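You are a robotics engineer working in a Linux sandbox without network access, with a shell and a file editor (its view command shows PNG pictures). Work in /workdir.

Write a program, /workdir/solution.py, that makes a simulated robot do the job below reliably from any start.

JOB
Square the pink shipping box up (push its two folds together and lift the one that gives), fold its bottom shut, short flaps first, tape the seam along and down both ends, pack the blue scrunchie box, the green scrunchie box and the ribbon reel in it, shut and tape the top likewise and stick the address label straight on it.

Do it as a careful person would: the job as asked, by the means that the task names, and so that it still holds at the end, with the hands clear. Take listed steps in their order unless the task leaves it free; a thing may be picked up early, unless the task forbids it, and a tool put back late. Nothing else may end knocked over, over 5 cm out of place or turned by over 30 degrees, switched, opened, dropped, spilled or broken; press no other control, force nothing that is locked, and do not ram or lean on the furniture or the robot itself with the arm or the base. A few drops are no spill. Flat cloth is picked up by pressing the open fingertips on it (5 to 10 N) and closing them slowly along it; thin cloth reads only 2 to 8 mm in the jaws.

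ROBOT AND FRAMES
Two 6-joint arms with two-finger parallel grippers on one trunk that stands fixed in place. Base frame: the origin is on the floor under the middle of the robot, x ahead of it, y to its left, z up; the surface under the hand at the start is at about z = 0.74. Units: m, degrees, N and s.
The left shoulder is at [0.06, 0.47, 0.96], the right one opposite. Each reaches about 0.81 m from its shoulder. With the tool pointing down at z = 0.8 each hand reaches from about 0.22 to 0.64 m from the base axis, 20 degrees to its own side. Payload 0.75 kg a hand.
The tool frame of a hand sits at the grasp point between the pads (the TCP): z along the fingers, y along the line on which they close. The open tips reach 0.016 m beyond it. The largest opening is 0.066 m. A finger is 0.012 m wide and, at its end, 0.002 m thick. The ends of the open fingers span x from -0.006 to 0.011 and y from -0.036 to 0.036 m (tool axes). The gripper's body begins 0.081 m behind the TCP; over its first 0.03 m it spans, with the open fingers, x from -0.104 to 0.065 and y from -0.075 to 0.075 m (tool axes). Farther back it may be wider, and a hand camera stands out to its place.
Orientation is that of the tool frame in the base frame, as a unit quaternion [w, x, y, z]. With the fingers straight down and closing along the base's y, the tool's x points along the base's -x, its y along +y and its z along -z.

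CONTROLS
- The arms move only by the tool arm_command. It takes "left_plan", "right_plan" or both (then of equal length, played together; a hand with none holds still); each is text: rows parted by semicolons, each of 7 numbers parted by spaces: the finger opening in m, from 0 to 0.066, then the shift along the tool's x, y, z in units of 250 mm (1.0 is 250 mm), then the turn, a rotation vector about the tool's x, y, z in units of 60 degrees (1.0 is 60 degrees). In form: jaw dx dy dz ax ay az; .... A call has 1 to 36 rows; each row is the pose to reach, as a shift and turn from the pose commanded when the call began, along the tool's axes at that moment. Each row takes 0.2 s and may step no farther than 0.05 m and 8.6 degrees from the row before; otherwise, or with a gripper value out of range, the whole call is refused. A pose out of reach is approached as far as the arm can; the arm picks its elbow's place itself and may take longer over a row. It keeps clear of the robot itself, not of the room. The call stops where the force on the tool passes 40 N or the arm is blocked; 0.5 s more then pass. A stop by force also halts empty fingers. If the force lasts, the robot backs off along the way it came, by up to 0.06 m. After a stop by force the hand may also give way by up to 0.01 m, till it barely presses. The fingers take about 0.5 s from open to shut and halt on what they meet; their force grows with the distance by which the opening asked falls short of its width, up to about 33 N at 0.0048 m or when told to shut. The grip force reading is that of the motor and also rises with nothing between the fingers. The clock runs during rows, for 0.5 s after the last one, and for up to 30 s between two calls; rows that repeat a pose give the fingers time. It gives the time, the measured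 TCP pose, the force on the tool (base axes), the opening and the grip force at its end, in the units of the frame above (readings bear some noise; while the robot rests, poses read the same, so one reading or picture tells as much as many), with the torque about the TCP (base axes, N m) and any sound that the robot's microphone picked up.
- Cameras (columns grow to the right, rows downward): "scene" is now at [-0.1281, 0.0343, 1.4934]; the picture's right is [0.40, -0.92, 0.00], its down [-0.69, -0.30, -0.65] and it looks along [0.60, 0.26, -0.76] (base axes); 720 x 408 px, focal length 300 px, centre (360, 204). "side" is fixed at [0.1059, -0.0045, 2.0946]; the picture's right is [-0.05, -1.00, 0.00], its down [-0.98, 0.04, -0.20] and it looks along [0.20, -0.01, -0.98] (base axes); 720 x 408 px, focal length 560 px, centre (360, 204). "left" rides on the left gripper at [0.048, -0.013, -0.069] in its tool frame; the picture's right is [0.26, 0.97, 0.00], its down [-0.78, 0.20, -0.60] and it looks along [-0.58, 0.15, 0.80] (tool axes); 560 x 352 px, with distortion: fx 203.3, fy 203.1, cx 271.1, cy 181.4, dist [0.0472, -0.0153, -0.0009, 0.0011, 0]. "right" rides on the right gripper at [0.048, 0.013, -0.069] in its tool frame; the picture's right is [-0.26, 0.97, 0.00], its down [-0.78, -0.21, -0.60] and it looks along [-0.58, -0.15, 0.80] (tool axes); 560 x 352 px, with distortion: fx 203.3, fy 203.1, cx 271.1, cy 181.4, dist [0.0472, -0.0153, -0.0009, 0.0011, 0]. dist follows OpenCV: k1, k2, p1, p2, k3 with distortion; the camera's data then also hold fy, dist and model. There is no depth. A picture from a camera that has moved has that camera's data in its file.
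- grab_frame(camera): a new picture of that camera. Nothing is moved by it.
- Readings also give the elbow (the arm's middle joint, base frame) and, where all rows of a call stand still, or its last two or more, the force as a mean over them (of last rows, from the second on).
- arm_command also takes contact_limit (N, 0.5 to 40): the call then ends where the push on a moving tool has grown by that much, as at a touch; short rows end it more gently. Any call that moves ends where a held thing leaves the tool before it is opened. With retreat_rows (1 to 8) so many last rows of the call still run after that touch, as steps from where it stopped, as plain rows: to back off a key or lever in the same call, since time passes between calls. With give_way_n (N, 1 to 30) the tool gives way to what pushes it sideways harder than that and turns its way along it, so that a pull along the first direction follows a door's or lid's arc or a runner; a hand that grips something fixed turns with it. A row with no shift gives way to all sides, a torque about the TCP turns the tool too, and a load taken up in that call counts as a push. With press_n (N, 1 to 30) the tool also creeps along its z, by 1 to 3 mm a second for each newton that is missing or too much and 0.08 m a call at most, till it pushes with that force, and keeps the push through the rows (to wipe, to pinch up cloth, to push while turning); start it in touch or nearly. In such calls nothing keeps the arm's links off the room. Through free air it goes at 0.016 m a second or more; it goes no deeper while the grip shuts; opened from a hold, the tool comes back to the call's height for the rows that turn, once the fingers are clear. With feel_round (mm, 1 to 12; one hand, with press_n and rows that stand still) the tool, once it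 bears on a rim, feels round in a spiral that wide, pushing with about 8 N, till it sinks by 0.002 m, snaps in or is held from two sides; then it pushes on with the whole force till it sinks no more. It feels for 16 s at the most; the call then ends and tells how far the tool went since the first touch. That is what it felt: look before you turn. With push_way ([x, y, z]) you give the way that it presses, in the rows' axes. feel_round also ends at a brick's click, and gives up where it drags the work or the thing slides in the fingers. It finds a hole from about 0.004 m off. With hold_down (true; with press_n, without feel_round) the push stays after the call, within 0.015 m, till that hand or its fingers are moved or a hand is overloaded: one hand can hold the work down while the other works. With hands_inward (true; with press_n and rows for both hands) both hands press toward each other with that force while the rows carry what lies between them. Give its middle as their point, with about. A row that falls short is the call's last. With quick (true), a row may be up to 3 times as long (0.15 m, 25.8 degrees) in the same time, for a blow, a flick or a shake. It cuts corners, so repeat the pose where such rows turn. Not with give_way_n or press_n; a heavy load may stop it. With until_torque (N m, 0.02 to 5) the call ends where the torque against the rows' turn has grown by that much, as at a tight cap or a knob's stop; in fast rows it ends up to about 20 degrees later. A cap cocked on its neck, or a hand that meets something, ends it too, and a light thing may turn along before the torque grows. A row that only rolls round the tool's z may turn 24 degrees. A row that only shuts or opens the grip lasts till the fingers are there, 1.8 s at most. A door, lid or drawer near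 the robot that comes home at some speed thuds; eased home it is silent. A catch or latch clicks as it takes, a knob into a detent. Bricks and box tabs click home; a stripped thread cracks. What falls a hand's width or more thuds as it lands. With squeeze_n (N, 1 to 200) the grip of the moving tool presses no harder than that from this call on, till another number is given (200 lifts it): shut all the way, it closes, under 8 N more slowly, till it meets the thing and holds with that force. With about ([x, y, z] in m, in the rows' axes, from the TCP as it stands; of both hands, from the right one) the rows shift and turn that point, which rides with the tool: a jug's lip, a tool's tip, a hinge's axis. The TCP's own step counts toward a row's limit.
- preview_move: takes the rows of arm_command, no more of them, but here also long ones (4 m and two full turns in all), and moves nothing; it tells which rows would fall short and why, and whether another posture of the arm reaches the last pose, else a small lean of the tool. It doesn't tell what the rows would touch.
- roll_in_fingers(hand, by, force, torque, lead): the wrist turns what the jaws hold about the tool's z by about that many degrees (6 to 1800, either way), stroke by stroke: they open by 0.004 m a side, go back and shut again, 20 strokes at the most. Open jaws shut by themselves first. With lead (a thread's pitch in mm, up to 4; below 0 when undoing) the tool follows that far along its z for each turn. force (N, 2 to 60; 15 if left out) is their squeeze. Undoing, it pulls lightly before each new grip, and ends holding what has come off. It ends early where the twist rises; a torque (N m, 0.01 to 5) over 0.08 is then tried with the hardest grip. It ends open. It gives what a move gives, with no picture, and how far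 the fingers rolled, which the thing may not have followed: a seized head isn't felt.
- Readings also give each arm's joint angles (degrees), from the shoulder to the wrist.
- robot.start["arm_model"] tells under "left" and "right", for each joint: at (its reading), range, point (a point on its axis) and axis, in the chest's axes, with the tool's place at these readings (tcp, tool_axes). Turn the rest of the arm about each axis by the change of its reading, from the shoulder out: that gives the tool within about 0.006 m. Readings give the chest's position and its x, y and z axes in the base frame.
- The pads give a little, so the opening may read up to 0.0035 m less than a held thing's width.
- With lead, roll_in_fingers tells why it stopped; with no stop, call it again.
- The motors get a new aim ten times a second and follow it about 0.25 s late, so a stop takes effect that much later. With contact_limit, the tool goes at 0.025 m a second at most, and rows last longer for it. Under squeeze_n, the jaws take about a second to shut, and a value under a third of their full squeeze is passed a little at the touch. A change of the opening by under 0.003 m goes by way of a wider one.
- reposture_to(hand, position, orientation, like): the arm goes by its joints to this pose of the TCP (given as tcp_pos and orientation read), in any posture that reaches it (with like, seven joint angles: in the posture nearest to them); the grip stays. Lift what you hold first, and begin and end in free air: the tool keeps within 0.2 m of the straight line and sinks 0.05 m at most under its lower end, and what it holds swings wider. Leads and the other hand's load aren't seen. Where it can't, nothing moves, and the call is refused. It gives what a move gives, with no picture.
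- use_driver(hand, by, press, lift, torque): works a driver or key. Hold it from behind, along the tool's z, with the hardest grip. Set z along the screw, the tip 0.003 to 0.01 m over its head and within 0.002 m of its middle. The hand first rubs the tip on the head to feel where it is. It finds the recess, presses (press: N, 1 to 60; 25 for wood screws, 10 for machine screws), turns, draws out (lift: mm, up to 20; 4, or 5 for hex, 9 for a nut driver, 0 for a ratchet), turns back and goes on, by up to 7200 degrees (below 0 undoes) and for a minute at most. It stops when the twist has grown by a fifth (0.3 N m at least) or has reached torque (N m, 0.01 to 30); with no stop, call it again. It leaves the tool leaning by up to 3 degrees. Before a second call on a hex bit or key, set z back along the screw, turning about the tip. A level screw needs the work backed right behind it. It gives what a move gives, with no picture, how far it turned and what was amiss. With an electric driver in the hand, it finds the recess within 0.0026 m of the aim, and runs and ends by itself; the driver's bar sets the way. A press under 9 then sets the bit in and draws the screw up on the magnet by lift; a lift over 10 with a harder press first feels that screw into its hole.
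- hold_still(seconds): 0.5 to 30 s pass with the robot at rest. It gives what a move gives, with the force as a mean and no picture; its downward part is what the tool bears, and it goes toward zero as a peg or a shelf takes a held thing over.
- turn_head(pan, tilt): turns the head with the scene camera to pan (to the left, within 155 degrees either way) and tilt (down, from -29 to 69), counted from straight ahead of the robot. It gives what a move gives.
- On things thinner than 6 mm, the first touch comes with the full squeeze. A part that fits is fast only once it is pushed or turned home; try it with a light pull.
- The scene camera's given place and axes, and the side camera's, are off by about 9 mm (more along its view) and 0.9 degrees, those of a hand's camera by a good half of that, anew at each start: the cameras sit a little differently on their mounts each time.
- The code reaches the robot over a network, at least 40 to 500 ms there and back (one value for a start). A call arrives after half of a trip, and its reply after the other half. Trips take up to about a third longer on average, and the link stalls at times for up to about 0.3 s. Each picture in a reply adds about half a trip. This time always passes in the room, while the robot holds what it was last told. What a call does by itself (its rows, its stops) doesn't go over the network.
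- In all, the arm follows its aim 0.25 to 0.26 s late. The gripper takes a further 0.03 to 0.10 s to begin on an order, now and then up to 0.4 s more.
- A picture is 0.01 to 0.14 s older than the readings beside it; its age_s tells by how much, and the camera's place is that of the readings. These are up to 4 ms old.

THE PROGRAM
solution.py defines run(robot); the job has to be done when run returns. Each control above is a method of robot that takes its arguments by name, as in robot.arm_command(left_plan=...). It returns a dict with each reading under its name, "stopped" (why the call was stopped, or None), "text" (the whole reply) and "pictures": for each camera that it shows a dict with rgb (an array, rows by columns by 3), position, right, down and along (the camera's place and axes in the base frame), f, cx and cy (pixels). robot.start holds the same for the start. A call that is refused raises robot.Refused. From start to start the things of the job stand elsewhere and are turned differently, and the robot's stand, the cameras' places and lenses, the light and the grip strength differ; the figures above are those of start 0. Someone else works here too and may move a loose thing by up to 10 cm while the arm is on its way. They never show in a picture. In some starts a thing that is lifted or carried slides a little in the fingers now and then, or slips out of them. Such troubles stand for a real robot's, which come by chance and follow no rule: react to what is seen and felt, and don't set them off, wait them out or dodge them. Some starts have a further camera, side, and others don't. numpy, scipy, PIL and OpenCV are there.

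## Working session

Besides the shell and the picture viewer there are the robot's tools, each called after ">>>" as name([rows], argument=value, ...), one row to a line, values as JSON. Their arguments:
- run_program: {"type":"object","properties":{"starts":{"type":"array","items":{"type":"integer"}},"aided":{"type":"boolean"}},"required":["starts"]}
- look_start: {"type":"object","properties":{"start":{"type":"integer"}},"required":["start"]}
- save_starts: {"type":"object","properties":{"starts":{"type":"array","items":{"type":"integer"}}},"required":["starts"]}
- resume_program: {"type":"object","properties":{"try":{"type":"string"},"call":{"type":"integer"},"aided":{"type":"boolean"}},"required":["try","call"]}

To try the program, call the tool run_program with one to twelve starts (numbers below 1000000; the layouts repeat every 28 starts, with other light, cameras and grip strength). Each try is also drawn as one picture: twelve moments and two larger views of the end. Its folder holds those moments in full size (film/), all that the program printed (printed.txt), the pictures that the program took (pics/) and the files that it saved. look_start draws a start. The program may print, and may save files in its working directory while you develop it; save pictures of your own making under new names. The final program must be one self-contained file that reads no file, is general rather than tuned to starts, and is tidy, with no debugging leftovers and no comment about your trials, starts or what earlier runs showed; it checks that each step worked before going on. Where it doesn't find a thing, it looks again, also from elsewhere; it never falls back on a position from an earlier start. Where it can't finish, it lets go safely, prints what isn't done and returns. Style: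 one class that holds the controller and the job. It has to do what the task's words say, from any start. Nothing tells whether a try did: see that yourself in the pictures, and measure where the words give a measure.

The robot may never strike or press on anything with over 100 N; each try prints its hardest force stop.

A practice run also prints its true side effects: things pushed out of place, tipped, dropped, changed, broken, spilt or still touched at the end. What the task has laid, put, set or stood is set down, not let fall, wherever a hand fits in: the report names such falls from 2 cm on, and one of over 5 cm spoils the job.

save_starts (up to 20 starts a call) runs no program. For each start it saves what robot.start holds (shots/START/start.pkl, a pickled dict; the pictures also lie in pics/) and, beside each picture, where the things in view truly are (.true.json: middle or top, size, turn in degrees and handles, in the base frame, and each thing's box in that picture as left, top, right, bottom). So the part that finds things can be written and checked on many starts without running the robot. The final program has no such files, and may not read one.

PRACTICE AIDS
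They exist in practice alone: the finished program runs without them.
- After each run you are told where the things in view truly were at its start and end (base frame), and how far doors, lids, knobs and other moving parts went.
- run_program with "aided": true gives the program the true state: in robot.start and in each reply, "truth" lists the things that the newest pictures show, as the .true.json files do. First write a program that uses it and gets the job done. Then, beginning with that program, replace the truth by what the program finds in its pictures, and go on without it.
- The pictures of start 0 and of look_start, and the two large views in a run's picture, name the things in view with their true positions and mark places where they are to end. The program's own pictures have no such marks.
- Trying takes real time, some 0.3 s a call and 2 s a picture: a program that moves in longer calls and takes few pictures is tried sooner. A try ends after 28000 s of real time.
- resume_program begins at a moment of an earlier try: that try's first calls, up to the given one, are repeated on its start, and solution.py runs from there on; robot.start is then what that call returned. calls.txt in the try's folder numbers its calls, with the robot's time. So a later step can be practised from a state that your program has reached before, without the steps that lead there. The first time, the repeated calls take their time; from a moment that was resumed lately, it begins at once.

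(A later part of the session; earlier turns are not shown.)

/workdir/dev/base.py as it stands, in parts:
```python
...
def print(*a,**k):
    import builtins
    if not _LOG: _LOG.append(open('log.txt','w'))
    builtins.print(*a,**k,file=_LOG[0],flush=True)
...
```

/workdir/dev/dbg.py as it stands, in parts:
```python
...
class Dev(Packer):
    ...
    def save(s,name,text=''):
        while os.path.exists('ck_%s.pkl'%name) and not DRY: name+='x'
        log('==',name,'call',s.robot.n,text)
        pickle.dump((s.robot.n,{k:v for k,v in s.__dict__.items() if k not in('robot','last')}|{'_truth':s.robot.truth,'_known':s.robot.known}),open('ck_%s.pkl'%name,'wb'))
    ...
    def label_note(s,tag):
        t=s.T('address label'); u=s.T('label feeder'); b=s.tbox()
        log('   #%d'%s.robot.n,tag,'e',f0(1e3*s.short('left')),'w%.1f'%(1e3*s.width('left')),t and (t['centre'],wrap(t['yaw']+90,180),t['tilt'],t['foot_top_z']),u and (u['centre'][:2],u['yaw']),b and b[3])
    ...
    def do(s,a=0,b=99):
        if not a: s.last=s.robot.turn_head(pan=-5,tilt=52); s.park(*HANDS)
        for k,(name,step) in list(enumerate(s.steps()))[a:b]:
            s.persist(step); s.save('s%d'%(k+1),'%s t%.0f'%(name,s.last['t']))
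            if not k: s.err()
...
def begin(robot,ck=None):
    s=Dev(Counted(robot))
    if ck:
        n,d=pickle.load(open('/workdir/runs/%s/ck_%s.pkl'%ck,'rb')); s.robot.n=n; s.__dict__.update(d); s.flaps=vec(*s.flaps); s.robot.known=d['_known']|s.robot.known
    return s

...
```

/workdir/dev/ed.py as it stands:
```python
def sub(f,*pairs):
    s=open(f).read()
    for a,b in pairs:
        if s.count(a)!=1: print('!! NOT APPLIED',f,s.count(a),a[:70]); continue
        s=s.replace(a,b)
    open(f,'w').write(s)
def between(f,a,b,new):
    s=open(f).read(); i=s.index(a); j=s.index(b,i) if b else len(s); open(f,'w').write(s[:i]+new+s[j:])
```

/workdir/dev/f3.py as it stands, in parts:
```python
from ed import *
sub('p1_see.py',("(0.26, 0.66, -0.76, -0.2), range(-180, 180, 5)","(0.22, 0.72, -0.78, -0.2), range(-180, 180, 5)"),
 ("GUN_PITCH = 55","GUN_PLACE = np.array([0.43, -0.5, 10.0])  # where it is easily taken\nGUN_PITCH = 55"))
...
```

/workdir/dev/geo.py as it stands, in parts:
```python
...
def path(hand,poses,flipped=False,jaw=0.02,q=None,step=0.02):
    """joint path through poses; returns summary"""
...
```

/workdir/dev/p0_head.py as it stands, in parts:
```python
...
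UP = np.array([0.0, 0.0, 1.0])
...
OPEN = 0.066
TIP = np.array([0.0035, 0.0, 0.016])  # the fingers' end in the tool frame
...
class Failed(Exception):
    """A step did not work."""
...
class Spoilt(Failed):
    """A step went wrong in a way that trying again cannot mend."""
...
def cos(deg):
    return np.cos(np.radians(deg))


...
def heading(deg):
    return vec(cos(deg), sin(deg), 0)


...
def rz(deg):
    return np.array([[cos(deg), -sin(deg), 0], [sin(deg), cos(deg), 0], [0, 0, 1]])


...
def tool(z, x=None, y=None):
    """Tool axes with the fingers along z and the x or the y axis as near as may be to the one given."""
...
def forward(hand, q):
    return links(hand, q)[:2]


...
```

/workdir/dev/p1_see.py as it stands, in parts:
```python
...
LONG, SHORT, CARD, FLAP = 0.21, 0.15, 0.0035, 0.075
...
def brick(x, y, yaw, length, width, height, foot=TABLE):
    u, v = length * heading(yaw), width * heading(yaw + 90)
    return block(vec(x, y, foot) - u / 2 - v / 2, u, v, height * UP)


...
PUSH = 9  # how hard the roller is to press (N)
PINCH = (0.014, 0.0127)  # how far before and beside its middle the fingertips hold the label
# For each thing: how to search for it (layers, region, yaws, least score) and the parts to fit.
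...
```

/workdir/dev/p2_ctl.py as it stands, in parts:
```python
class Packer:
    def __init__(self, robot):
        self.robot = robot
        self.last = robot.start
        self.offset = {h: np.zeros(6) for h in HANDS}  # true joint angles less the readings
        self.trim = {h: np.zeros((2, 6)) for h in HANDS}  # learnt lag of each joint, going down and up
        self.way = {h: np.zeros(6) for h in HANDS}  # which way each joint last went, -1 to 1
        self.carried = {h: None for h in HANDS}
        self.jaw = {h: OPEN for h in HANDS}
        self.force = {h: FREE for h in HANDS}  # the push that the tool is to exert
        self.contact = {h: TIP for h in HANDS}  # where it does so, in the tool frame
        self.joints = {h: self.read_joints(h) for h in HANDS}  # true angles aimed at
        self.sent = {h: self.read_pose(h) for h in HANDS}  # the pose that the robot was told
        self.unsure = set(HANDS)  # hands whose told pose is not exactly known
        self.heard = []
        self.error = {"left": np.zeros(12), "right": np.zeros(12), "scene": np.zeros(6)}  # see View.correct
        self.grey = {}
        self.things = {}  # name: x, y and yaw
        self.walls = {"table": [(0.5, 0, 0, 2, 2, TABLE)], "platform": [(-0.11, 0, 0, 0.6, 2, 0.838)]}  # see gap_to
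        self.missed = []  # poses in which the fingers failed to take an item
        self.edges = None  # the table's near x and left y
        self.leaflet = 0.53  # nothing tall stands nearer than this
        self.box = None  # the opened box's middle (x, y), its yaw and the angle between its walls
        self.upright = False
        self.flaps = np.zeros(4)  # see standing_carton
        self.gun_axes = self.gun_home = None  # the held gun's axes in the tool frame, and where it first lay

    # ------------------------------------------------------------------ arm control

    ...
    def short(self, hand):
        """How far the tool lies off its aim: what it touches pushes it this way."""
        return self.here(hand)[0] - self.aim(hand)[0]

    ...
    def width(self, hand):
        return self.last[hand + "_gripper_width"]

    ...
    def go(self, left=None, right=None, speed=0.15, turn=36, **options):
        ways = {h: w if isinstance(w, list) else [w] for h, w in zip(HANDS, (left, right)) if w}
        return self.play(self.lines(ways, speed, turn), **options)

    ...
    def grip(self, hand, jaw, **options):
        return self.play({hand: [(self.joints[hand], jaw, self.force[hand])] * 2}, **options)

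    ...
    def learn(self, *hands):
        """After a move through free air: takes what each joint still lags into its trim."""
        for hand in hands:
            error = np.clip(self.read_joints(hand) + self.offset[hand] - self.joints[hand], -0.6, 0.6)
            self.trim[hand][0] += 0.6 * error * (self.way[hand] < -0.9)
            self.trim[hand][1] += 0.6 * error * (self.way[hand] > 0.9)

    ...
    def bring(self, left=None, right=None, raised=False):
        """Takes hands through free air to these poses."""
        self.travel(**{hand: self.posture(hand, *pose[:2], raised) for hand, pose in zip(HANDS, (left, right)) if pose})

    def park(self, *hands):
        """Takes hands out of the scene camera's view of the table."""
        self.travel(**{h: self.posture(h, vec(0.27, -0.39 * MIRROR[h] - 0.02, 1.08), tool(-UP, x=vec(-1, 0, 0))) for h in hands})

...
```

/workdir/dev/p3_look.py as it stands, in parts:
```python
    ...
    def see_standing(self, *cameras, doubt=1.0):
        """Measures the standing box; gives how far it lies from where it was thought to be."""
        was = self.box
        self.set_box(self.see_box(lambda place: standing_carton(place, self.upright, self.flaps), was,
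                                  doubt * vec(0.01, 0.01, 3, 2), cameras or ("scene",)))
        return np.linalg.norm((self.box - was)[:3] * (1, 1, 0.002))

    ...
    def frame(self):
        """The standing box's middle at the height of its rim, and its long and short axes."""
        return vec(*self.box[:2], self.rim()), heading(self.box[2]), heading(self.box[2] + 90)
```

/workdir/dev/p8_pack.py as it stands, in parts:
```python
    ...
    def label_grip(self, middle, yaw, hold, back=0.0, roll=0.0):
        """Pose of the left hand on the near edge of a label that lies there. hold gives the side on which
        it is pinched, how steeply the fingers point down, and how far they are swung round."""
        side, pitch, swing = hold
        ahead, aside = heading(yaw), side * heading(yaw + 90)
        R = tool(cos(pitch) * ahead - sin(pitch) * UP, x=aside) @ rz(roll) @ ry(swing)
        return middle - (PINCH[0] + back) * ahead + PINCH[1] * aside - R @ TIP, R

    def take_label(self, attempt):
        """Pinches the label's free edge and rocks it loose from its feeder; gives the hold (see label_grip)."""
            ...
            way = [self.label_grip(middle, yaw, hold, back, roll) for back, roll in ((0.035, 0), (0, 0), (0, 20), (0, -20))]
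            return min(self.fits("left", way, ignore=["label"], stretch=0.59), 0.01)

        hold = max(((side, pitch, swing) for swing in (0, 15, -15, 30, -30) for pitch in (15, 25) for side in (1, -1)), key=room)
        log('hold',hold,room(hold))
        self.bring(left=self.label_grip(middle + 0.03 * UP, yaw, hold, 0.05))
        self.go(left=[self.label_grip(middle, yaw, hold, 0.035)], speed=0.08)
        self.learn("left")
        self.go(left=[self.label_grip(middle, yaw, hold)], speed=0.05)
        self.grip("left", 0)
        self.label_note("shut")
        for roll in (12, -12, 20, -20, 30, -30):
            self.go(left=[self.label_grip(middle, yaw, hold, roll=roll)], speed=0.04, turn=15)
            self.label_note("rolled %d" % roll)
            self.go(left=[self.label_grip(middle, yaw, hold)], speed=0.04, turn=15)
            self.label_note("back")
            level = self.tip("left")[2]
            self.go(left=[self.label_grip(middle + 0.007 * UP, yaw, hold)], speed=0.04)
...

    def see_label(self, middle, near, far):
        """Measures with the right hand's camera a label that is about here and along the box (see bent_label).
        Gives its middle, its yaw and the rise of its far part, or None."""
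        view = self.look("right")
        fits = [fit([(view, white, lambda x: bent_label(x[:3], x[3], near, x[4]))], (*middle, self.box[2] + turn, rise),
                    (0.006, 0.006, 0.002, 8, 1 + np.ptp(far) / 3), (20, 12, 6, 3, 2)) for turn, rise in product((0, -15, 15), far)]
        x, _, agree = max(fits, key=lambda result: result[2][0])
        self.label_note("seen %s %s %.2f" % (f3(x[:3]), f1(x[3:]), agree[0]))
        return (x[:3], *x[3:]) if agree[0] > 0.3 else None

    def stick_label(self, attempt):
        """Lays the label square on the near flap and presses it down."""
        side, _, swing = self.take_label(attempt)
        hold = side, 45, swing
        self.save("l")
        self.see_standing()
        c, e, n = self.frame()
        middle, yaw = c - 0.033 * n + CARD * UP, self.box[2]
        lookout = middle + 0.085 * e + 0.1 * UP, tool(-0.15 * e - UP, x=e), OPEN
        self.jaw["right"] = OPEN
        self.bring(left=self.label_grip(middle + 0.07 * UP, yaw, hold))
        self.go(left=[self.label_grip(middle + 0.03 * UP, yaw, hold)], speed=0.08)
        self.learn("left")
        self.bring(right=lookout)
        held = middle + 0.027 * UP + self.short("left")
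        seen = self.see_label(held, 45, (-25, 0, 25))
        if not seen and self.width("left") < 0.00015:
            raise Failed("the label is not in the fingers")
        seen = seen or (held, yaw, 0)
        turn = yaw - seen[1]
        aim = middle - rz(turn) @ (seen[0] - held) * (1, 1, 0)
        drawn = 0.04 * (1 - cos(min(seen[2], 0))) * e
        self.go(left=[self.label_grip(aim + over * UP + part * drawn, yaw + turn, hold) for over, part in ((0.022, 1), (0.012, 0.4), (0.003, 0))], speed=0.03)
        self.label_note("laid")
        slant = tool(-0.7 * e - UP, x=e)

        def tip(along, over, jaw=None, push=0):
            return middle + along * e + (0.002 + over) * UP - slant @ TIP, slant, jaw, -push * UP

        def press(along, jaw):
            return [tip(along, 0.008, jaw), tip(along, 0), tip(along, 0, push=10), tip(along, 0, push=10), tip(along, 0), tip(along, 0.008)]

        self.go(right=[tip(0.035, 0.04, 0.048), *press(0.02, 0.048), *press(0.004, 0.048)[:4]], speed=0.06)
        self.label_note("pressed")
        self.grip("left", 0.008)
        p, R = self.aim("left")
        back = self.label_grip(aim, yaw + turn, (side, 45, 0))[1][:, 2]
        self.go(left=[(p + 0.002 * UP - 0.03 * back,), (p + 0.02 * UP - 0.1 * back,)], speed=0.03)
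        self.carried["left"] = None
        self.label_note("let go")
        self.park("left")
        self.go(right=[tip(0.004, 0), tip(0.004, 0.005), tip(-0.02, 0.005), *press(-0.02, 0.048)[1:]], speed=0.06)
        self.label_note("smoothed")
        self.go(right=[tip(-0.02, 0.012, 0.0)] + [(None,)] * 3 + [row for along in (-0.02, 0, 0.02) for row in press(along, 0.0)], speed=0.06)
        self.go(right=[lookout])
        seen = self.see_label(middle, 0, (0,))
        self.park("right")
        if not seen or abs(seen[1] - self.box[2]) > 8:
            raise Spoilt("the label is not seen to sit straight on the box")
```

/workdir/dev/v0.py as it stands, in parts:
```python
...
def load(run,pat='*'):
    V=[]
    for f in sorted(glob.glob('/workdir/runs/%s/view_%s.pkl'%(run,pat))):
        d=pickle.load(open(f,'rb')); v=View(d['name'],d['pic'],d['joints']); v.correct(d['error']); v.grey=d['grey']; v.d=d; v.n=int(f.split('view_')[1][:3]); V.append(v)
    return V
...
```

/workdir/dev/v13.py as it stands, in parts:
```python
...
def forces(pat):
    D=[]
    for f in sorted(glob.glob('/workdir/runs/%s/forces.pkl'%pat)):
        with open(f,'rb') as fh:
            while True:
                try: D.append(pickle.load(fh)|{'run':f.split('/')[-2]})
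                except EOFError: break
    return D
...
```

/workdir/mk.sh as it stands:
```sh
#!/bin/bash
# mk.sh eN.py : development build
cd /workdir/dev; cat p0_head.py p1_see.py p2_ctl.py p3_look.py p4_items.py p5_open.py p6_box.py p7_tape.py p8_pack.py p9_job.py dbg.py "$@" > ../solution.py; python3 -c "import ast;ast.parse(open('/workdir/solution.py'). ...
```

```bash
cd /workdir/dev; grep -a ' shut e\| rolled \| back e\| lifted .* e ' ../runs/089_start198/log.txt | cut -c1-75 | head -16; cat > f4.py <<'EOF'
from ed import *
between('p8_pack.py','''        self.go(left=[self.label_grip(middle, yaw, hold)], speed=0.05)
        self.grip("left", 0)''','    def see_label(','''        middle = middle + (0, 0.003, -0.002, 0.004)[attempt % 4] * hold[0] * heading(yaw + 90)
        self.go(left=[self.label_grip(middle, yaw, hold)], speed=0.05)
        self.grip("left", 0)
        self.label_note("shut")
        middle = middle + self.short("left")[2] * UP

        def pinch(up, roll=0.0, back=0.0):
            return self.label_grip(middle + up * UP, yaw, hold, back, roll)

        for up, roll in ((0, 12), (0.001, -12), (-0.0015, 12), (0.002, 16), (0, -18), (-0.001, 20)):
            self.go(left=[pinch(up), pinch(up, roll), pinch(up), pinch(0)], speed=0.04, turn=15)
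            self.label_note("rolled %d" % roll)
            level = self.tip("left")[2]
            self.go(left=[pinch(0.006)], speed=0.04)
            self.label_note("lifted %.1f" % (1e3 * (self.tip("left")[2] - level)))
            if self.tip("left")[2] > level + 0.002 and self.go(left=[pinch(0.012)], speed=0.04) and self.tip("left")[2] > level + 0.006:
                p, R = self.aim("left")
                self.carried["left"] = 0.0, TIP, (brick(*middle[:2], yaw, 0.06, 0.076, 0, p[2]) - p) @ R
                self.go(left=[pinch(0.03), pinch(0.07, back=0.05)], speed=0.06)
                return hold
        self.go(left=[pinch(0), *[(None, None, 0.02)] * 3, pinch(0, back=0.04)], speed=0.05)
        raise Failed("the label does not come off its feeder")

''')
between('p8_pack.py','    def stick_label(',None,'''    def stick_label(self, attempt):
        """Lays the label square on the near flap and presses it down."""
        self.pinch = self.pinch or self.take_label(attempt)
        side, _, swing = self.pinch
        hold = side, 45, swing
        self.save("l")
        self.see_standing()
        c, e, n = self.frame()
        middle, yaw = c - 0.033 * n + CARD * UP, self.box[2]
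        lookout = middle + 0.085 * e + 0.1 * UP, tool(-0.15 * e - UP, x=e), OPEN
        slant = tool(-0.7 * e - UP, x=e)

        def tip(along, over, jaw=None, push=0):
            return middle + along * e + (0.002 + over) * UP - slant @ TIP, slant, jaw, -push * UP

        def press(along, jaw):
            return [tip(along, 0.008, jaw), tip(along, 0), tip(along, 0, push=10), tip(along, 0, push=10), tip(along, 0), tip(along, 0.008)]

        self.jaw["right"] = OPEN
        self.bring(left=self.label_grip(middle + 0.07 * UP, yaw, hold))
        self.go(left=[self.label_grip(middle + 0.03 * UP, yaw, hold)], speed=0.08)
        self.learn("left")
        self.bring(right=lookout)
        held = middle + 0.027 * UP + self.short("left")
        seen = self.see_label(held, 45, (-25, 0, 25))
        if not seen or seen[2] > 25:
            self.go(right=[tip(0.006, 0.075, 0.04), tip(0.006, 0.024), tip(0.006, 0.024), tip(0.012, 0.06), lookout], speed=0.06)
            seen = self.see_label(held, 45, (-25, 0, 25))
        if not seen:
            self.pinch = self.pinch if attempt % 2 == 0 else None
            raise Failed("the label is not seen in the fingers")
        turn = yaw - seen[1]
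        aim = middle - rz(turn) @ (seen[0] - held) * (1, 1, 0)
        drawn = 0.04 * (1 - cos(min(seen[2], 0))) * e
        self.go(left=[self.label_grip(aim + over * UP + part * drawn, yaw + turn, hold) for over, part in ((0.022, 1), (0.012, 0.4), (0.003, 0))], speed=0.03)
        self.label_note("laid")
        self.go(right=[tip(0.01, 0.05, 0.048), tip(0.01, 0.01), *press(0.02, 0.048), *press(0.004, 0.048)[:4]], speed=0.06)
        self.label_note("pressed")
        self.grip("left", 0.008)
        p, R = self.aim("left")
        back = self.label_grip(aim, yaw + turn, (side, 45, 0))[1][:, 2]
        self.go(left=[(p + 0.002 * UP - 0.03 * back,), (p + 0.02 * UP - 0.1 * back,)], speed=0.03)
        self.carried["left"] = None
        self.label_note("let go")
        self.park("left")
        self.go(right=[tip(0.004, 0), tip(0.004, 0.005), tip(-0.02, 0.005), *press(-0.02, 0.048)[1:]], speed=0.06)
        self.label_note("smoothed")
        self.go(right=[tip(-0.02, 0.012, 0.0)] + [(None,)] * 3 + [row for along in (-0.02, 0, 0.02) for row in press(along, 0.0)], speed=0.06)
        self.go(right=[lookout])
        seen = self.see_label(middle, 0, (0,))
        self.park("right")
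        if not seen:
            self.grip("left", 0)
            raise Failed("the label is not seen on the box")
        if abs(seen[1] - self.box[2]) > 8:
            raise Spoilt("the label does not sit straight on the box")
''')
sub('p2_ctl.py',("        self.gun_axes = self.gun_home = None  # the held gun's axes in the tool frame, and where it first lay\n","        self.gun_axes = self.gun_home = None  # the held gun's axes in the tool frame, and where it first lay\n        self.pinch = None  # how the left hand holds the label, see label_grip\n"))
EOF
python3 f4.py; cat > e56.py <<'EOF'
def main(robot):
    s=begin(robot,('089_start211','s12')); s.do(12)
EOF
../mk.sh e56.py
```

```text
   #329 shut e [0 -1 -1] w0.3 ([0.508, 0.072, 0.818], -25.0, 0, [0.815, 0.8
   #330 rolled 12 e [0 -2 -0] w2.0 ([0.508, 0.071, 0.819], -25.0, 0, [0.815
   #331 back e [0 -1 -0] w0.3 ([0.508, 0.071, 0.818], -25.0, 0, [0.815, 0.8
   #332 lifted 0.2 e [0 -1 -7] w0.3 ([0.508, 0.071, 0.818], -25.0, 0, [0.81
   #334 rolled -12 e [0 -1 -1] w1.8 ([0.508, 0.072, 0.818], -25.0, 0, [0.81
   #335 back e [0 -1 -0] w0.3 ([0.508, 0.072, 0.818], -25.0, 0, [0.815, 0.8
   #336 lifted 0.5 e [-0 -1 -7] w0.3 ([0.507, 0.072, 0.818], -25.0, 0, [0.8
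   #338 rolled 20 e [-0 -0 0] w3.5 ([0.507, 0.072, 0.82], -25.0, 0, [0.815,
   #339 back e [0 -0 -0] w0.3 ([0.507, 0.072, 0.818], -25.0, 0, [0.815, 0.8
   #340 lifted 0.4 e [0 -0 -7] w0.3 ([0.507, 0.072, 0.818], -25.0, 0, [0.81
   #342 rolled -20 e [0 -0 -1] w3.2 ([0.507, 0.072, 0.818], -25.0, 0, [0.81
   #343 back e [0 -1 -0] w0.3 ([0.507, 0.072, 0.818], -25.0, 0, [0.815, 0.8
   #344 lifted 0.5 e [0 -0 -7] w0.3 ([0.507, 0.072, 0.818], -25.0, 0, [0.81
   #346 rolled 30 e [3 1 0] w0.3 ([0.499, 0.07, 0.819], -32.0, 66, [0.779, 
   #347 back e [2 1 0] w0.3 ([0.505, 0.074, 0.823], -24.0, 44, [0.802, 0.84
   #348 lifted 5.4 e [2 1 -1] w0.3 ([0.506, 0.074, 0.828], -24.0, 42, [0.80
```

>>> resume_program(try="089_start211", call=301, aided=true)

```text
start 211: the program ran to its end; ended at 881 s after 26 calls; force stops 0; side effects: none; picture: runs/093_start211/film.png
truly, at the start (base frame, m): pink shipping box middle [0.486, -0.214, 0.742], turned -89.0 degrees; scrunchie box middle [0.42, 0.028, 0.757], turned -144.0 degrees; pink shipping box inside top [0.444, -0.215, 0.818], turned -89.0 degrees; scrunchie box middle [0.37, 0.162, 0.757], turned 27.0 degrees; ribbon reel middle [0.556, -0.024, 0.753], turned -27.0 degrees; address label middle [0.53, 0.12, 0.816], turned -78.0 degrees; pink shipping box back wall middle [0.489, -0.364, 0.751], turned to 178.0 degrees (shut 90.0, open 0.0); pink shipping box back bottom flap middle [0.403, -0.366, 0.751], turned to 0.0 degrees (shut 90.0, open 0.0); pink shipping box back top flap middle [0.575, -0.363, 0.751], turned to 0.0 degrees (shut 90.0, open 0.0); red tape gun middle [0.469, -0.538, 0.769], turned 8.0 degrees; pink shipping box front bottom flap middle [0.4, -0.216, 0.742], turned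 to 0.0 degrees (shut 90.0, open 0.0); pink shipping box left wall middle [0.486, -0.184, 0.748], turned to 2.0 degrees (shut 90.0, open 0.0); pink shipping box front top flap middle [0.573, -0.213, 0.742], turned to 0.0 degrees (shut 90.0, open 0.0); pink shipping box left bottom flap middle [0.404, -0.186, 0.748], turned to 0.0 degrees (shut 90.0, open 0.0); pink shipping box left top flap middle [0.568, -0.183, 0.748], turned to 0.0 degrees (shut 90.0, open 0.0); label feeder middle [0.582, 0.13, 0.777], turned -78.0 degrees
truly, at the end (base frame, m): pink shipping box middle [0.421, -0.174, 0.79], turned -65.0 degrees; address label middle [0.326, -0.223, 0.84], turned -154.0 degrees; pink shipping box right top flap middle [0.381, -0.272, 0.834], turned to 90.0 degrees (shut 90.0, open 0.0); pink shipping box back top flap middle [0.319, -0.228, 0.838], turned to 90.3 degrees (shut 90.0, open 0.0); pink shipping box right wall middle [0.398, -0.306, 0.79], turned to 88.2 degrees (shut 90.0, open 0.0); pink shipping box back wall middle [0.284, -0.244, 0.79], turned to 91.8 degrees (shut 90.0, open 0.0); pink shipping box front top flap middle [0.387, -0.191, 0.838], turned to 90.2 degrees (shut 90.0, open 0.0); pink shipping box left top flap middle [0.324, -0.147, 0.834], turned to 89.9 degrees (shut 90.0, open 0.0); red tape gun middle [0.472, -0.537, 0.769], turned 10.0 degrees; yellow rag middle [0.593, 0.508, 0.863], its own corners [[0.504, 0.58, 0.863], [0.522, 0.423, 0.863], [0.678, 0.438, 0.866], [0.661, 0.594, 0.863]], 100% lying open; pink shipping box left wall middle [0.307, -0.113, 0.79], turned to 88.2 degrees (shut 90.0, open 0.0)
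truly, parts that move: pink shipping box back wall turns from 90 (shut) to 0 (open) degrees: 178 at the start, 91.8 to 178 on the way, 91.8 at the end; pink shipping box back bottom flap turns from 90 (shut) to 0 (open) degrees: 0 at the start, 0 to 0 on the way, 0 at the end; pink shipping box back top flap turns from 90 (shut) to 0 (open) degrees: 0 at the start, 0 to 90.3 on the way, 90.3 at the end; pink shipping box front bottom flap turns from 90 (shut) to 0 (open) degrees: 0 at the start, 0 to 0 on the way, 0 at the end; pink shipping box left wall turns from 90 (shut) to 0 (open) degrees: 2 at the start, 2 to 88.2 on the way, 88.2 at the end; pink shipping box front top flap turns from 90 (shut) to 0 (open) degrees: 0 at the start, 0 to 90.3 on the way, 90.2 at the end; pink shipping box left bottom flap turns from 90 (shut) to 0 (open) degrees: 0 at the start, 0 to 0 on the way, 0 at the end; pink shipping box left top flap turns from 90 (shut) to 0 (open) degrees: 0 at the start, 0 to 90 on the way, 89.9 at the end
```

```bash
cd /workdir/runs; cut -c1-150 $(ls -d 0*|tail -1)/log.txt
```

```text
   ERR label [3 2] -0.0
hold (1, 15, 0) 0.01
   #308 shut e [1 -0 3] w0.3 ([0.53, 0.12, 0.818], 12.0, 0, [0.815, 0.821]) ([0.582, 0.13], -78.0) -65.0
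   #309 rolled 12 e [-1 2 -0] w0.3 ([0.523, 0.121, 0.823], 12.0, 48, [0.8, 0.845]) ([0.582, 0.13], -78.0) -65.0
   #310 lifted 6.9 e [0 1 1] w0.3 ([0.523, 0.121, 0.829], 12.0, 49, [0.807, 0.852]) ([0.582, 0.13], -78.0) -65.0
== l call 312 
   #313 box [0.354 -0.209] [-63.5 90.6] ag [81] BOX [0.422 -0.175 0.790] yaw -65.0 tilt 90 Bt=90.1 Ft=90.3 Lt=90 Rt=90 Lw=88.2
   #317 seen [0.320 -0.224 0.864] [-62.2 15.0] 0.67 e [-1 1 -3] w0.3 ([0.319, -0.227, 0.869], -63.0, 16, [0.858, 0.88]) ([0.582, 0.13], -78.0) -65.0
   #318 laid e [3 1 -1] w0.3 ([0.326, -0.226, 0.848], -64.0, 16, [0.84, 0.855]) ([0.582, 0.13], -78.0) -65.0
   #319 pressed e [3 1 -1] w0.3 ([0.326, -0.227, 0.847], -64.0, 0, [0.84, 0.855]) ([0.582, 0.13], -78.0) -65.0
   #321 let go e [3 -1 1] w8.6 ([0.326, -0.223, 0.842], -64.0, 0, [0.839, 0.844]) ([0.582, 0.13], -78.0) -65.0
   #323 smoothed e [-1 -1 1] w8.6 ([0.326, -0.223, 0.84], -64.0, 0, [0.84, 0.84]) ([0.582, 0.13], -78.0) -65.0
   #326 seen [0.327 -0.222 0.839] [-63.7 0.0] 1.00 e [-1 0 1] w8.6 ([0.326, -0.223, 0.84], -64.0, 0, [0.84, 0.84]) None -65.0
== s13 call 327 labelling it t880
```

```bash
cd /workdir/dev; python3 - <<'EOF'
from ed import *
sub('p8_pack.py',('''        if not seen:
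            self.pinch = self.pinch if attempt % 2 == 0 else None
            raise Failed("the label is not seen in the fingers")
''','''        if not seen and self.width("left") < 0.00015:
            self.pinch = None
            raise Failed("the label is not in the fingers")
        seen = seen or (held, yaw, 0)
'''),("(0, 0.003, -0.002, 0.004)[attempt % 4]","(0, 0.003, -0.002, 0.005)[attempt % 4]"))
sub('p1_see.py',("PINCH = (0.014, 0.0127)","PINCH = (0.014, 0.014)"))
EOF
cd ../runs; sed -n '2,/== s2/p' 089_start198/log.txt | cut -c1-230 | head -24; echo; sed -n '2,/FAILED/p' 089_start212/log.txt | cut -c1-230 | head; echo; sed -n '2,/== s2/p' 089_start235/log.txt | cut -c1-200 | head -40; cat ../dev/p4_items.py
```

```text
   ERR flat box [-5 3] 0.3 | blue box [-3 2] -1.7 | green box [-3 1] -2.5 | reel [-5 2] 0.0 | gun [1 4] 1.1 | label [-5 1] 0.4
remove blue box [0.309 0.071 93.224] left ((30, 0.023), 0) [0.325 0.123 90.000] t81
remove green box [0.479 -0.092 2.627] right ((30, 0.023), 0) [0.259 0.035 90.000] t105
FAILED #60 t128 an arm does not get where it is sent travel:878 < bring:882 < set_down:1173
remove green box [0.268 0.042 101.740] left ((0, 0), 0) [0.248 0.123 90.000] t136
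== c call 88 
   #94 pushed t192 short [2 -1 4] [1 -2 1] BOX [0.403 -0.133 0.742] yaw -81.0 tilt 0 Lw=2
   #95 lifted 10.4 t196 short [3 -1 4] [2 2 7] BOX [0.405 -0.134 0.742] yaw -81.0 tilt 0 Lw=28.8
   #97 raised t203 short [3 -1 5] [-3 7 3] BOX [0.404 -0.136 0.745] yaw -82.0 tilt 1 Lw=73.7
   #101 box [0.402 -0.134] [-80.7 24.5] ag [97] BOX [0.404 -0.137 0.742] yaw -81.0 tilt 0
== s2 call 101 opening the box t211

   ERR flat box [-5 2] 0.4 | blue box [-2 0] 0.5 | green box [-3 0] -1.3 | reel [-4 1] 0.0 | gun [-1 3] 0.7 | label [-5 2] -0.4
remove blue box [0.356 0.086 15.498] left ((30, 0.023), 0) [0.329 0.123 90.000] t88
FAILED #46 t108 the fingers missed the blue box take_item:1163 < remove:1181 < remove:2069

   ERR flat box [4 -11] -0.3 | blue box [9 -11] -1.8 | green box [11 -12] -2.2 | reel [7 -12] 0.0 | gun [7 -11] 0.9 | label [6 -15] -0.3
remove blue box [0.294 -0.007 29.069] left ((30, 0.023), 0) [0.396 0.200 90.000] t92
remove reel [0.423 0.055 0.000] left ((30, 0.023), 0) [0.264 0.244 0.000] t129
== c call 73 
   #79 pushed t186 short [4 -4 7] [3 -7 1] BOX [0.378 -0.049 0.742] yaw -75.0 tilt 0 Lw=2
   #80 lifted -0.1 t189 short [4 -3 6] [7 -13 4] BOX [0.379 -0.047 0.760] yaw -75.0 tilt 10 Lw=2.1
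FAILED #81 t192 the flat box's fold does not give open_flat:1336
== cx call 86 
   #92 pushed t213 short [5 -2 4] [2 -5 0] BOX [0.381 -0.050 0.742] yaw -76.0 tilt 0 Lw=2.1
   #93 lifted 11.3 t217 short [5 -2 4] [4 2 11] BOX [0.382 -0.051 0.742] yaw -76.0 tilt 0 Lw=31.1
   #95 raised t224 short [3 -2 5] [-3 8 6] BOX [0.381 -0.052 0.746] yaw -75.0 tilt 0 Lw=75.1
   #99 box [0.388 -0.063] [-76.4 26.6] ag [97] BOX [0.380 -0.053 0.742] yaw -76.0 tilt 0
== s2 call 99 opening the box t232
    # ------------------------------------------------------------------ the things to pack

    def item_grip(self, name, place, side, hold, tilt):
        """Pose of a hand that holds an item across, leans over toward the bearing side and tilts across that."""
        m, (lean, off) = heading(side), hold
        R = turned(tilt * m) @ tool(-cos(lean) * UP - sin(lean) * m, x=m)
        tip = vec(*place[:2], 0.753) if name == "reel" else vec(*place[:2], 0.76 - 0.00025 * abs(tilt)) - off * m
        return tip - R @ TIP, R

    def item_grips(self, hand, name, place, holds, least=0.004):
        """The grips (side, hold, tilt) with which a hand can take an item at a place, each after its merit, best first."""
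        found = []
        for side, hold in product(range(0, 360, 20) if name == "reel" else (place[2], place[2] + 180), holds):
            for tilt in (0, -7, 7) if name == "reel" else (0, -7, 7, -15, 15):
                p, R = self.item_grip(name, place, side, hold, tilt)
                room = self.fits(hand, [(p, R), (p + 0.06 * UP, R)], jaw=0.06, ignore=(name, "table"), stretch=0.585)
                if room > least:
                    cost = 2e-5 * abs(self.posture(hand, p, R)[5]) + 1e-3 * HOLDS.index(hold) + 3e-4 * abs(tilt)
                    cost += 0.01 * sum(np.linalg.norm(p - q) < 0.015 and np.linalg.norm(turn_of(R.T @ S)) < 6 for q, S in self.missed)
                    found.append((min(room, 0.02) - cost, (side, hold, tilt)))
                if room > 0.012 or room == -1 and not tilt and name == "reel":
                    break
        return sorted(found, reverse=True)

    def packing_grips(self, name, place, least=0.004):
        """The grips with which the left hand can take an item when its turn comes to be packed."""
        walls = self.walls
        self.walls = {other: blocks for other, blocks in walls.items() if other not in ("flat box", *ITEMS[:ITEMS.index(name)])}
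        if not self.upright:
            self.walls["box"] = [(*PACKING_PLACE, 2 * END + 0.006, SHORT + 0.013, 0.916)]
        grips = self.item_grips("left", name, place, [PACKING], least)
        self.walls = walls
        return grips

    def in_the_way(self, name):
        """Whether an item lies where the box is worked on, or where it cannot be taken for packing."""
        return beside_work(item_rim(name, self.things[name])) < -0.005 or not self.packing_grips(name, self.things[name])

    def free_spots(self, name, low):
        """Free places for an item, at least low beside the work; those that leave most room for others come first."""
        near, left = self.edges
        spots, yaws = [], [0] if name == "reel" else (0, 90, 45, 135)
        for spot in product(np.arange(near + 0.032, 0.5, 0.011), np.arange(left - 0.036, low, -0.011), yaws):
            rim = item_rim(name, vec(*spot))
            if rim[:, 0].min() > near + 0.004 and rim[:, 1].max() < left - 0.008 and beside_work(rim) > low:
                gap = min(gap_to(wall, rim).min() for other, walls in self.walls.items() if other not in (name, "table") for wall in walls)
                if gap > 0.009:
                    spots.append((rim[:, 0].max() - 0.6 * min(rim[:, 1].min(), low + 0.12) - 0.5 * min(gap, 0.04), *spot))
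        return [vec(*spot[1:]) for spot in sorted(spots)]

    def landings(self, name, hand, hold, low):
        """Places where a hand can set an item down and the left one take it again: the worth, the place and the grip."""
        for spot in self.free_spots(name, low if hand == "left" else -0.11):
            ends = self.item_grips(hand, name, spot, [hold])
            later = ends and (self.packing_grips(name, spot) if hand == "left" else self.item_grips("left", name, spot, HOLDS[:3]))
            if later:
                yield min(ends[0][0], later[0][0], 0.006) - 1e-4 * abs(later[0][1][2]), spot, ends[0][1]

    def plan_removal(self, name, low):
        """A hand, a grip, and a free place with the grip there, which leaves room for the other items.
        The right hand only brings an item to where the left one can take it."""
        was = self.things[name]
        others = [other for other in ITEMS if other != name and other in self.things]
        waiting = [other for other in others if self.in_the_way(other)]
        del self.walls[name]
        wanted = [[item_rim(other, spot) for _, spot, _ in islice(self.landings(other, "left", PACKING, low), 24)] for other in waiting]
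        options = []
        for least, hand in product((0.002, -0.005), HANDS):
            for merit, grip in self.item_grips(hand, name, was, HOLDS, least)[:3]:
                for worth, spot, end_grip in self.landings(name, hand, grip[1], low):
                    self.put_on_map(name, spot)
                    if not any(self.in_the_way(other) for other in others if other not in waiting):
                        choice = [sum(gap_to(self.walls[name][0], rim).min() > 0.011 for rim in rims) for rims in wanted if rims]
                        crowding = sum(0.02 / (1 + count)**2 for count in choice) if hand == "left" else 0
                        options.append((min(merit, 0.006) + worth - crowding, -len(options), (hand, grip, spot, end_grip)))
                    del self.walls[name]
                    if options and options[-1][0] > min(merit, 0.006) + 0.005:
                        break
                if options and max(options)[0] > 0.011:
                    break
            if options or hand == "left" and least > 0 and self.item_grips(hand, name, was, HOLDS, least):
                break
        self.put_on_map(name, was)
        return max(options)[2] if options else None

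    def take_item(self, hand, name, grip):
        """Takes an item and lifts it a little."""
        seen = self.things[name]
        p, R = self.item_grip(name, seen, *grip)
        self.jaw[hand] = OPEN
        self.inspect(hand, name, [(p + 0.06 * UP, R), (p + 0.02 * UP - 0.07 * R[:, 2], R), (p + 0.12 * UP, R)])
        if np.linalg.norm(self.things[name][:2] - seen[:2]) > 0.015:
            raise Failed(f"the {name} has been moved")
        side = grip[0] + (0 if name == "reel" else wrap(self.things[name][2] - grip[0], 180))
        p, R = self.item_grip(name, self.things[name], side, *grip[1:])
        self.move(hand, p + 0.03 * UP, R, speed=0.08)
        self.learn(hand)
        down = self.go(**{hand: [(p + 0.009 * UP,), (None,), (None, None, 0.059), (p,)]}, speed=0.04)
        if not down or self.short(hand)[2] > 0.008 or not self.clasp(hand, 0.028, 0.058):
            self.missed.append((p, R))
            self.go(**{hand: [(None, None, OPEN)] * 2 + [(p + 0.06 * UP,)]})
            raise Failed(f"the fingers missed the {name}")
        level = self.item_grip(name, self.things[name], side, grip[1], 0)
        body = brick(*footprint(name, self.things[name])[0][:5], 0.034)
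        self.carried[hand] = 0.04, TIP, (body - level[0]) @ level[1]
        del self.things[name], self.walls[name]
        self.carry(hand, name, 0.02, [(p + 0.05 * UP,)], speed=0.08)

    def set_down(self, hand, name, spot, grip):
        p, R = self.item_grip(name, spot, *grip)
        p = p + 0.0006 * abs(grip[2]) * UP
        self.bring(**{hand: (p + 0.05 * UP, R)})
        self.carry(hand, name, 0.02, [(p + 0.012 * UP,), (p + 0.0005 * UP,)], speed=0.05)
        self.grip(hand, 0.061)
        self.carried[hand] = None
        self.shift(hand, 0.06 * UP, speed=0.1)
        self.put_on_map(name, spot)

    def remove(self, name, hand, grip, spot, end_grip):
        self.take_item(hand, name, grip)
        self.set_down(hand, name, spot, end_grip)
        if hand == "right":
            self.park(hand)

    def clear_table(self):
        """Moves the things to pack out of the way, to where the left hand can take them later; if need be, also others."""
        moved = set()
        for _ in range(7):
            names = sorted(set(ITEMS) - moved, key=lambda name: (name == "reel", -self.things[name][1]))
            waiting = [name for name in names if self.in_the_way(name)]
            tries = [*product(waiting, [0]), *product([name for name in names if name not in waiting], [0]), *product(waiting, [-0.02])]
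            plans = ((name, self.plan_removal(name, low)) for name, low in tries if waiting)
            name, plan = next(((name, plan) for name, plan in plans if plan), (None, None))
            if not plan:
                return
            self.remove(name, *plan)
            if plan[0] == "left":
                moved.add(name)
```

```bash
cd /workdir/dev; cat > w21.py <<'EOF'
from v0 import *
run,a,b=sys.argv[1],int(sys.argv[2]),int(sys.argv[3])
f=open('/workdir/runs/%s/forces.pkl'%run,'rb')
while 1:
    try: d=pickle.load(f)
    except EOFError: break
    if a<=d['n']<=b:
        p,R=forward(d['h'],d['aim']); p2,_=forward(d['h'],d['q']+d['off'])
        print(d['n'],d['h'][0],int(d['ok']),(1e3*p).round(),'e',(1e3*(p2-p)).round(),'dq',(d['q']+d['off']-d['aim']).round(1),'q',d['q'].round(),'F',np.round(d['F']),'w%.0f'%(1e3*d['w']))
EOF
python3 w21.py 089_start198 52 62; sed -n 54,62p ../runs/089_start198/calls.txt | cut -c1-130; python3 w21.py 089_start212 40 46; python3 - <<'EOF'
import sys; sys.path.insert(0,'/workdir/dev')
from v0 import *
V=load('089_start212','04*'); 
for v in V: print(v.n,v.name,[(t['centre'],t['yaw']) for t in v.d['truth'] if t['name']=='scrunchie box'],v.d['things'].get('blue box'))
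EOF
```

```text
52 r 1 [492. -87. 806.] e [1. 2. 3.] dq [ 0.1 -0.1 -0.3 -0.3  0.   0.4] q [ 48.  43.  79. -32.  39.  69.] F [3. 0. 4.] w66
53 r 1 [492. -87. 776.] e [-0.  1. -1.] dq [ 0.1  0.1 -0.2  0.2 -0.1 -0.6] q [ 47.  46.  79. -34.  36.  71.] F [-1. -0.  5.] w59
54 r 1 [492. -87. 776.] e [-0.  1. -1.] dq [ 0.1  0.2 -0.2  0.1 -0.1 -0.4] q [ 47.  47.  79. -34.  36.  71.] F [-1. -1.  6.] w50
55 r 1 [492. -87. 826.] e [-1. -2. -3.] dq [ 0.   0.1  0.3 -0.1  0.3 -0.1] q [ 47.  41.  79. -30.  42.  67.] F [ 1. -0. -6.] w50
56 r 1 [263.  53. 830.] e [15.  6. 37.] dq [-1.1 -3.6 -0.2  1.  -0.6 -2.5] q [ 57.  36.  83.  42.  43. -52.] F [ -6. -22.  22.] w50
58 r 1 [263.  53. 830.] e [16.  6. 38.] dq [-1.2 -3.2 -1.1  0.1  0.1 -1.2] q [ 57.  36.  82.  41.  44. -51.] F [ -5. -17.  22.] w50
60 r 1 [263.  53. 830.] e [17.  7. 37.] dq [-1.  -3.3 -0.7  0.4 -1.1 -1.6] q [ 58.  36.  82.  41.  43. -51.] F [ 0. -7. 22.] w50
62 r 1 [263.  53. 830.] e [16.  8. 37.] dq [-0.8 -3.3 -0.5  0.6 -1.3 -1.5] q [ 58.  36.  82.  41.  43. -51.] F [ 3. -3. 22.] w66
54 115.0 s arm_command
55 116.4 s arm_command
56 123.8 s arm_command
57 124.7 s reposture_to
58 125.9 s arm_command
59 126.8 s reposture_to
60 128.1 s arm_command
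61 128.1 s grab_frame
62 129.3 s arm_command
42 l 1 [373.  91. 836.] e [-2.  2. -0.] dq [ 0.2 -0.4  0.8 -0.4 -0.2  0.6] q [ 62.  32.  93. -35.  52.  96.] F [-6.  8.  2.] w66
44 l 1 [371.  97. 806.] e [-1.  1. -1.] dq [ 0.1 -0.   0.2 -0.1 -0.1 -0.1] q [ 62.  35.  95. -37.  48.  99.] F [ 1. -2.  3.] w66
45 l 1 [371.  97. 776.] e [ 3. -1. 15.] dq [ 0.  -1.8  0.3 -0.6  0.7 -0.7] q [ 61.  37.  95. -40.  46. 102.] F [-6.  6. 23.] w60
46 l 1 [371.  97. 836.] e [ 1. -1.  1.] dq [-0.1 -0.2  0.2 -0.2 -0.5  0.4] q [ 61.  31.  94. -35.  51.  97.] F [ 0. -1. -6.] w66
40 scene [([0.358, 0.086, 0.757], -165.0), ([0.452, -0.058, 0.757], -103.0)] [ 0.35  0.07 14.8 ]
41 scene [([0.358, 0.086, 0.757], -165.0), ([0.452, -0.058, 0.757], -103.0)] [ 0.36  0.09 15.48]
43 left [([0.386, 0.137, 0.757], -165.0), ([0.452, -0.058, 0.757], -103.0)] [ 0.36  0.09 15.5 ]
49 scene [([0.39, 0.139, 0.757], -166.0), ([0.452, -0.058, 0.757], -103.0)] [ 0.35  0.09 15.44]
```

```bash
cd /workdir/runs/089_start198; ls pics | tr '\n' ' ' | cut -c1-900; grep -a "^5[6-9]" calls.txt; ls; cd /workdir/dev; sed -n '/^def hand_points/,/^def /p' p0_head.py; sed -n '/    def share/,/    def [a-z]*(/p;/^def fit/,/^def \|^[A-Z]/p' p1_see.py
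```

```text
000_left.json 000_left.png 000_right.json 000_right.png 000_scene.json 000_scene.png 000_side.json 000_side.png 006_scene.json 006_scene.png 007_scene.json 007_scene.png 010_left.json 010_left.png 012_left.json 012_left.png 015_left.json 015_left.png 017_left.json 017_left.png 020_left.json 020_left.png 022_left.json 022_left.png 025_left.json 025_left.png 030_right.json 030_right.png 032_right.json 032_right.png 035_right.json 035_right.png 038_right.json 038_right.png 040_right.json 040_right.png 043_right.json 043_right.png 046_right.json 046_right.png 048_scene.json 048_scene.png 049_scene.json 049_scene.png 050_scene.json 050_scene.png 053_left.json 053_left.png 066_right.json 066_right.png 078_scene.json 078_scene.png 084_scene.json 084_scene.png 086_left.json 086_left.png 098_right.json 098_right.png 103_scene.json 103_scene.png 105_left.json 105_left.png 106_right.json 106_right.
56 123.8 s arm_command
57 124.7 s reposture_to
58 125.9 s arm_command
59 126.8 s reposture_to
calls.txt
ck_c.pkl
ck_g0.pkl
ck_g1.pkl
ck_l.pkl
ck_s1.pkl
ck_s10.pkl
ck_s11.pkl
ck_s12.pkl
ck_s13.pkl
ck_s2.pkl
ck_s3.pkl
ck_s4.pkl
ck_s5.pkl
ck_s6.pkl
ck_s7.pkl
ck_s8.pkl
ck_s9.pkl
ck_t0.pkl
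ck_t1.pkl
film
film.png
forces.pkl
log.txt
pics
printed.txt
solution.py
view_005_scene.pkl
view_006_scene.pkl
view_008_left.pkl
view_010_left.pkl
view_012_left.pkl
view_014_left.pkl
view_016_left.pkl
view_018_left.pkl
view_020_left.pkl
view_023_right.pkl
view_025_right.pkl
view_027_right.pkl
view_029_right.pkl
view_031_right.pkl
view_033_right.pkl
view_035_right.pkl
view_037_scene.pkl
view_038_scene.pkl
view_039_scene.pkl
view_041_left.pkl
view_051_right.pkl
view_066_scene.pkl
view_068_left.pkl
view_078_right.pkl
view_082_scene.pkl
view_084_left.pkl
view_085_right.pkl
view_087_left.pkl
view_088_right.pkl
view_090_left.pkl
view_091_right.pkl
view_101_scene.pkl
view_103_scene.pkl
view_104_right.pkl
view_111_scene.pkl
view_113_scene.pkl
view_114_left.pkl
view_115_right.pkl
view_122_scene.pkl
view_123_left.pkl
view_124_right.pkl
view_133_scene.pkl
view_139_scene.pkl
view_140_right.pkl
view_158_right.pkl
view_165_scene.pkl
view_167_scene.pkl
view_177_scene.pkl
view_189_left.pkl
view_190_right.pkl
view_192_scene.pkl
view_193_scene.pkl
view_194_scene.pkl
view_196_scene.pkl
view_206_scene.pkl
view_208_scene.pkl
view_210_left.pkl
view_216_scene.pkl
view_222_left.pkl
view_224_scene.pkl
view_226_left.pkl
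view_232_scene.pkl
view_238_left.pkl
view_240_scene.pkl
view_242_left.pkl
view_248_scene.pkl
view_254_left.pkl
view_263_scene.pkl
view_269_scene.pkl
view_270_right.pkl
view_288_right.pkl
view_294_scene.pkl
view_296_scene.pkl
view_306_scene.pkl
view_318_left.pkl
view_319_right.pkl
view_321_scene.pkl
view_322_scene.pkl
view_323_scene.pkl
view_325_left.pkl
view_350_scene.pkl
view_354_right.pkl
view_363_right.pkl
def hand_points(hand, jaw):
    """Points on the hand's surface, in the tool frame."""
    def grid(x, y, z, *counts):
        return [*product(*(np.linspace(*span, count) for span, count in zip((x, y, z), counts)))]

    sections = ((0.016, -0.002, 0.009, 0.002), (0.0, -0.007, 0.013, 0.008), (-0.02, -0.016, 0.019, 0.017),
                (-0.045, -0.033, 0.027, 0.026), (-0.07, -0.025, 0.025, 0.026))
    fingers = [(x, side * (jaw / 2 + y), z) for side in (-1, 1) for z, x0, x1, thick in sections for x in (x0, x1) for y in (0, thick)]
    camera = 0.013 * MIRROR[hand]
    return np.array(fingers + grid((-0.025, 0.022), (-0.075, 0.075), (-0.104, -0.081), 2, 7, 2)
                    + grid((-0.04, 0.025), (-0.028, 0.028), (-0.23, -0.104), 2, 2, 5)
                    + grid((-0.112, -0.05), (-0.022, 0.022), (-0.14, -0.095), 3, 2, 2)
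                    + grid((0.035, 0.065), (camera - 0.012, camera + 0.012), (-0.09, -0.069), 2, 2, 2))


def gap_to(wall, points):
    def share(self, hue, points):
        """How much each of these points of the room looks like the hue, 0 to 1."""
        return like(hue, self.colours(self.project(points)))

    def search(self, layers, region, yaws):
def fit(terms, guess, spread, reaches=(12, 6, 3, 2), cameras=None, others=()):
    """Moves some numbers, each within about its spread, till outlines lie on the edges in pictures.
    Each term is a view, a hue and a function that makes solids of the numbers; cameras, if given, sets the views'
    cameras from them. Gives the numbers, their uncertainty, and for each term the share of its outline that agrees."""
    guess, spread = np.asarray(guess, float), np.asarray(spread, float)
    x = np.zeros(len(guess))

    def solids(x):
        if cameras:
            cameras(guess + x * spread)
        made = {shape: shape(guess + x * spread) for shape in {term[2] for term in terms}}
        return [made[term[2]] for term in terms]

    def misses(x):
        return [((term[0].project(on_edges(shape, samples)) - found) * outward).sum(1)
                for term, shape, (samples, found, outward, _) in zip(terms, solids(x), seen)]

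    for reach in reaches:
        seen = [view.edges(hue, shape, reach, others) for (view, hue, _), shape in zip(terms, solids(x))]
        for step in range(4):
            miss = np.concatenate(misses(x))
            if step % 2 == 0:
                slope = np.column_stack([(np.concatenate(misses(x + 1e-3 * d)) - miss) / 1e-3 for d in np.eye(len(x))])
            weight = 0.25 / (max(0.6, reach / (2 + step))**2 + miss**2)
            normal = slope.T @ (slope * weight[:, None]) + np.eye(len(x))
            x = x - np.linalg.solve(normal, slope.T @ (weight * miss) + x)
    agree = np.array([(np.abs(miss) < 1.3).sum() / max(edges[3], 8) for miss, edges in zip(misses(x), seen)])
    return guess + x * spread, spread * np.sqrt(np.diag(np.linalg.inv(normal))), agree
```

```bash
cd /workdir/runs/089_start198; python3 - <<'EOF'
from PIL import Image
import glob
a=Image.open('pics/078_scene.png'); a=a.crop((170,120,470,340)).resize((1050,770),Image.BICUBIC); a.save('/workdir/tmp/a.png')
EOF
```

```text
(no output)
```

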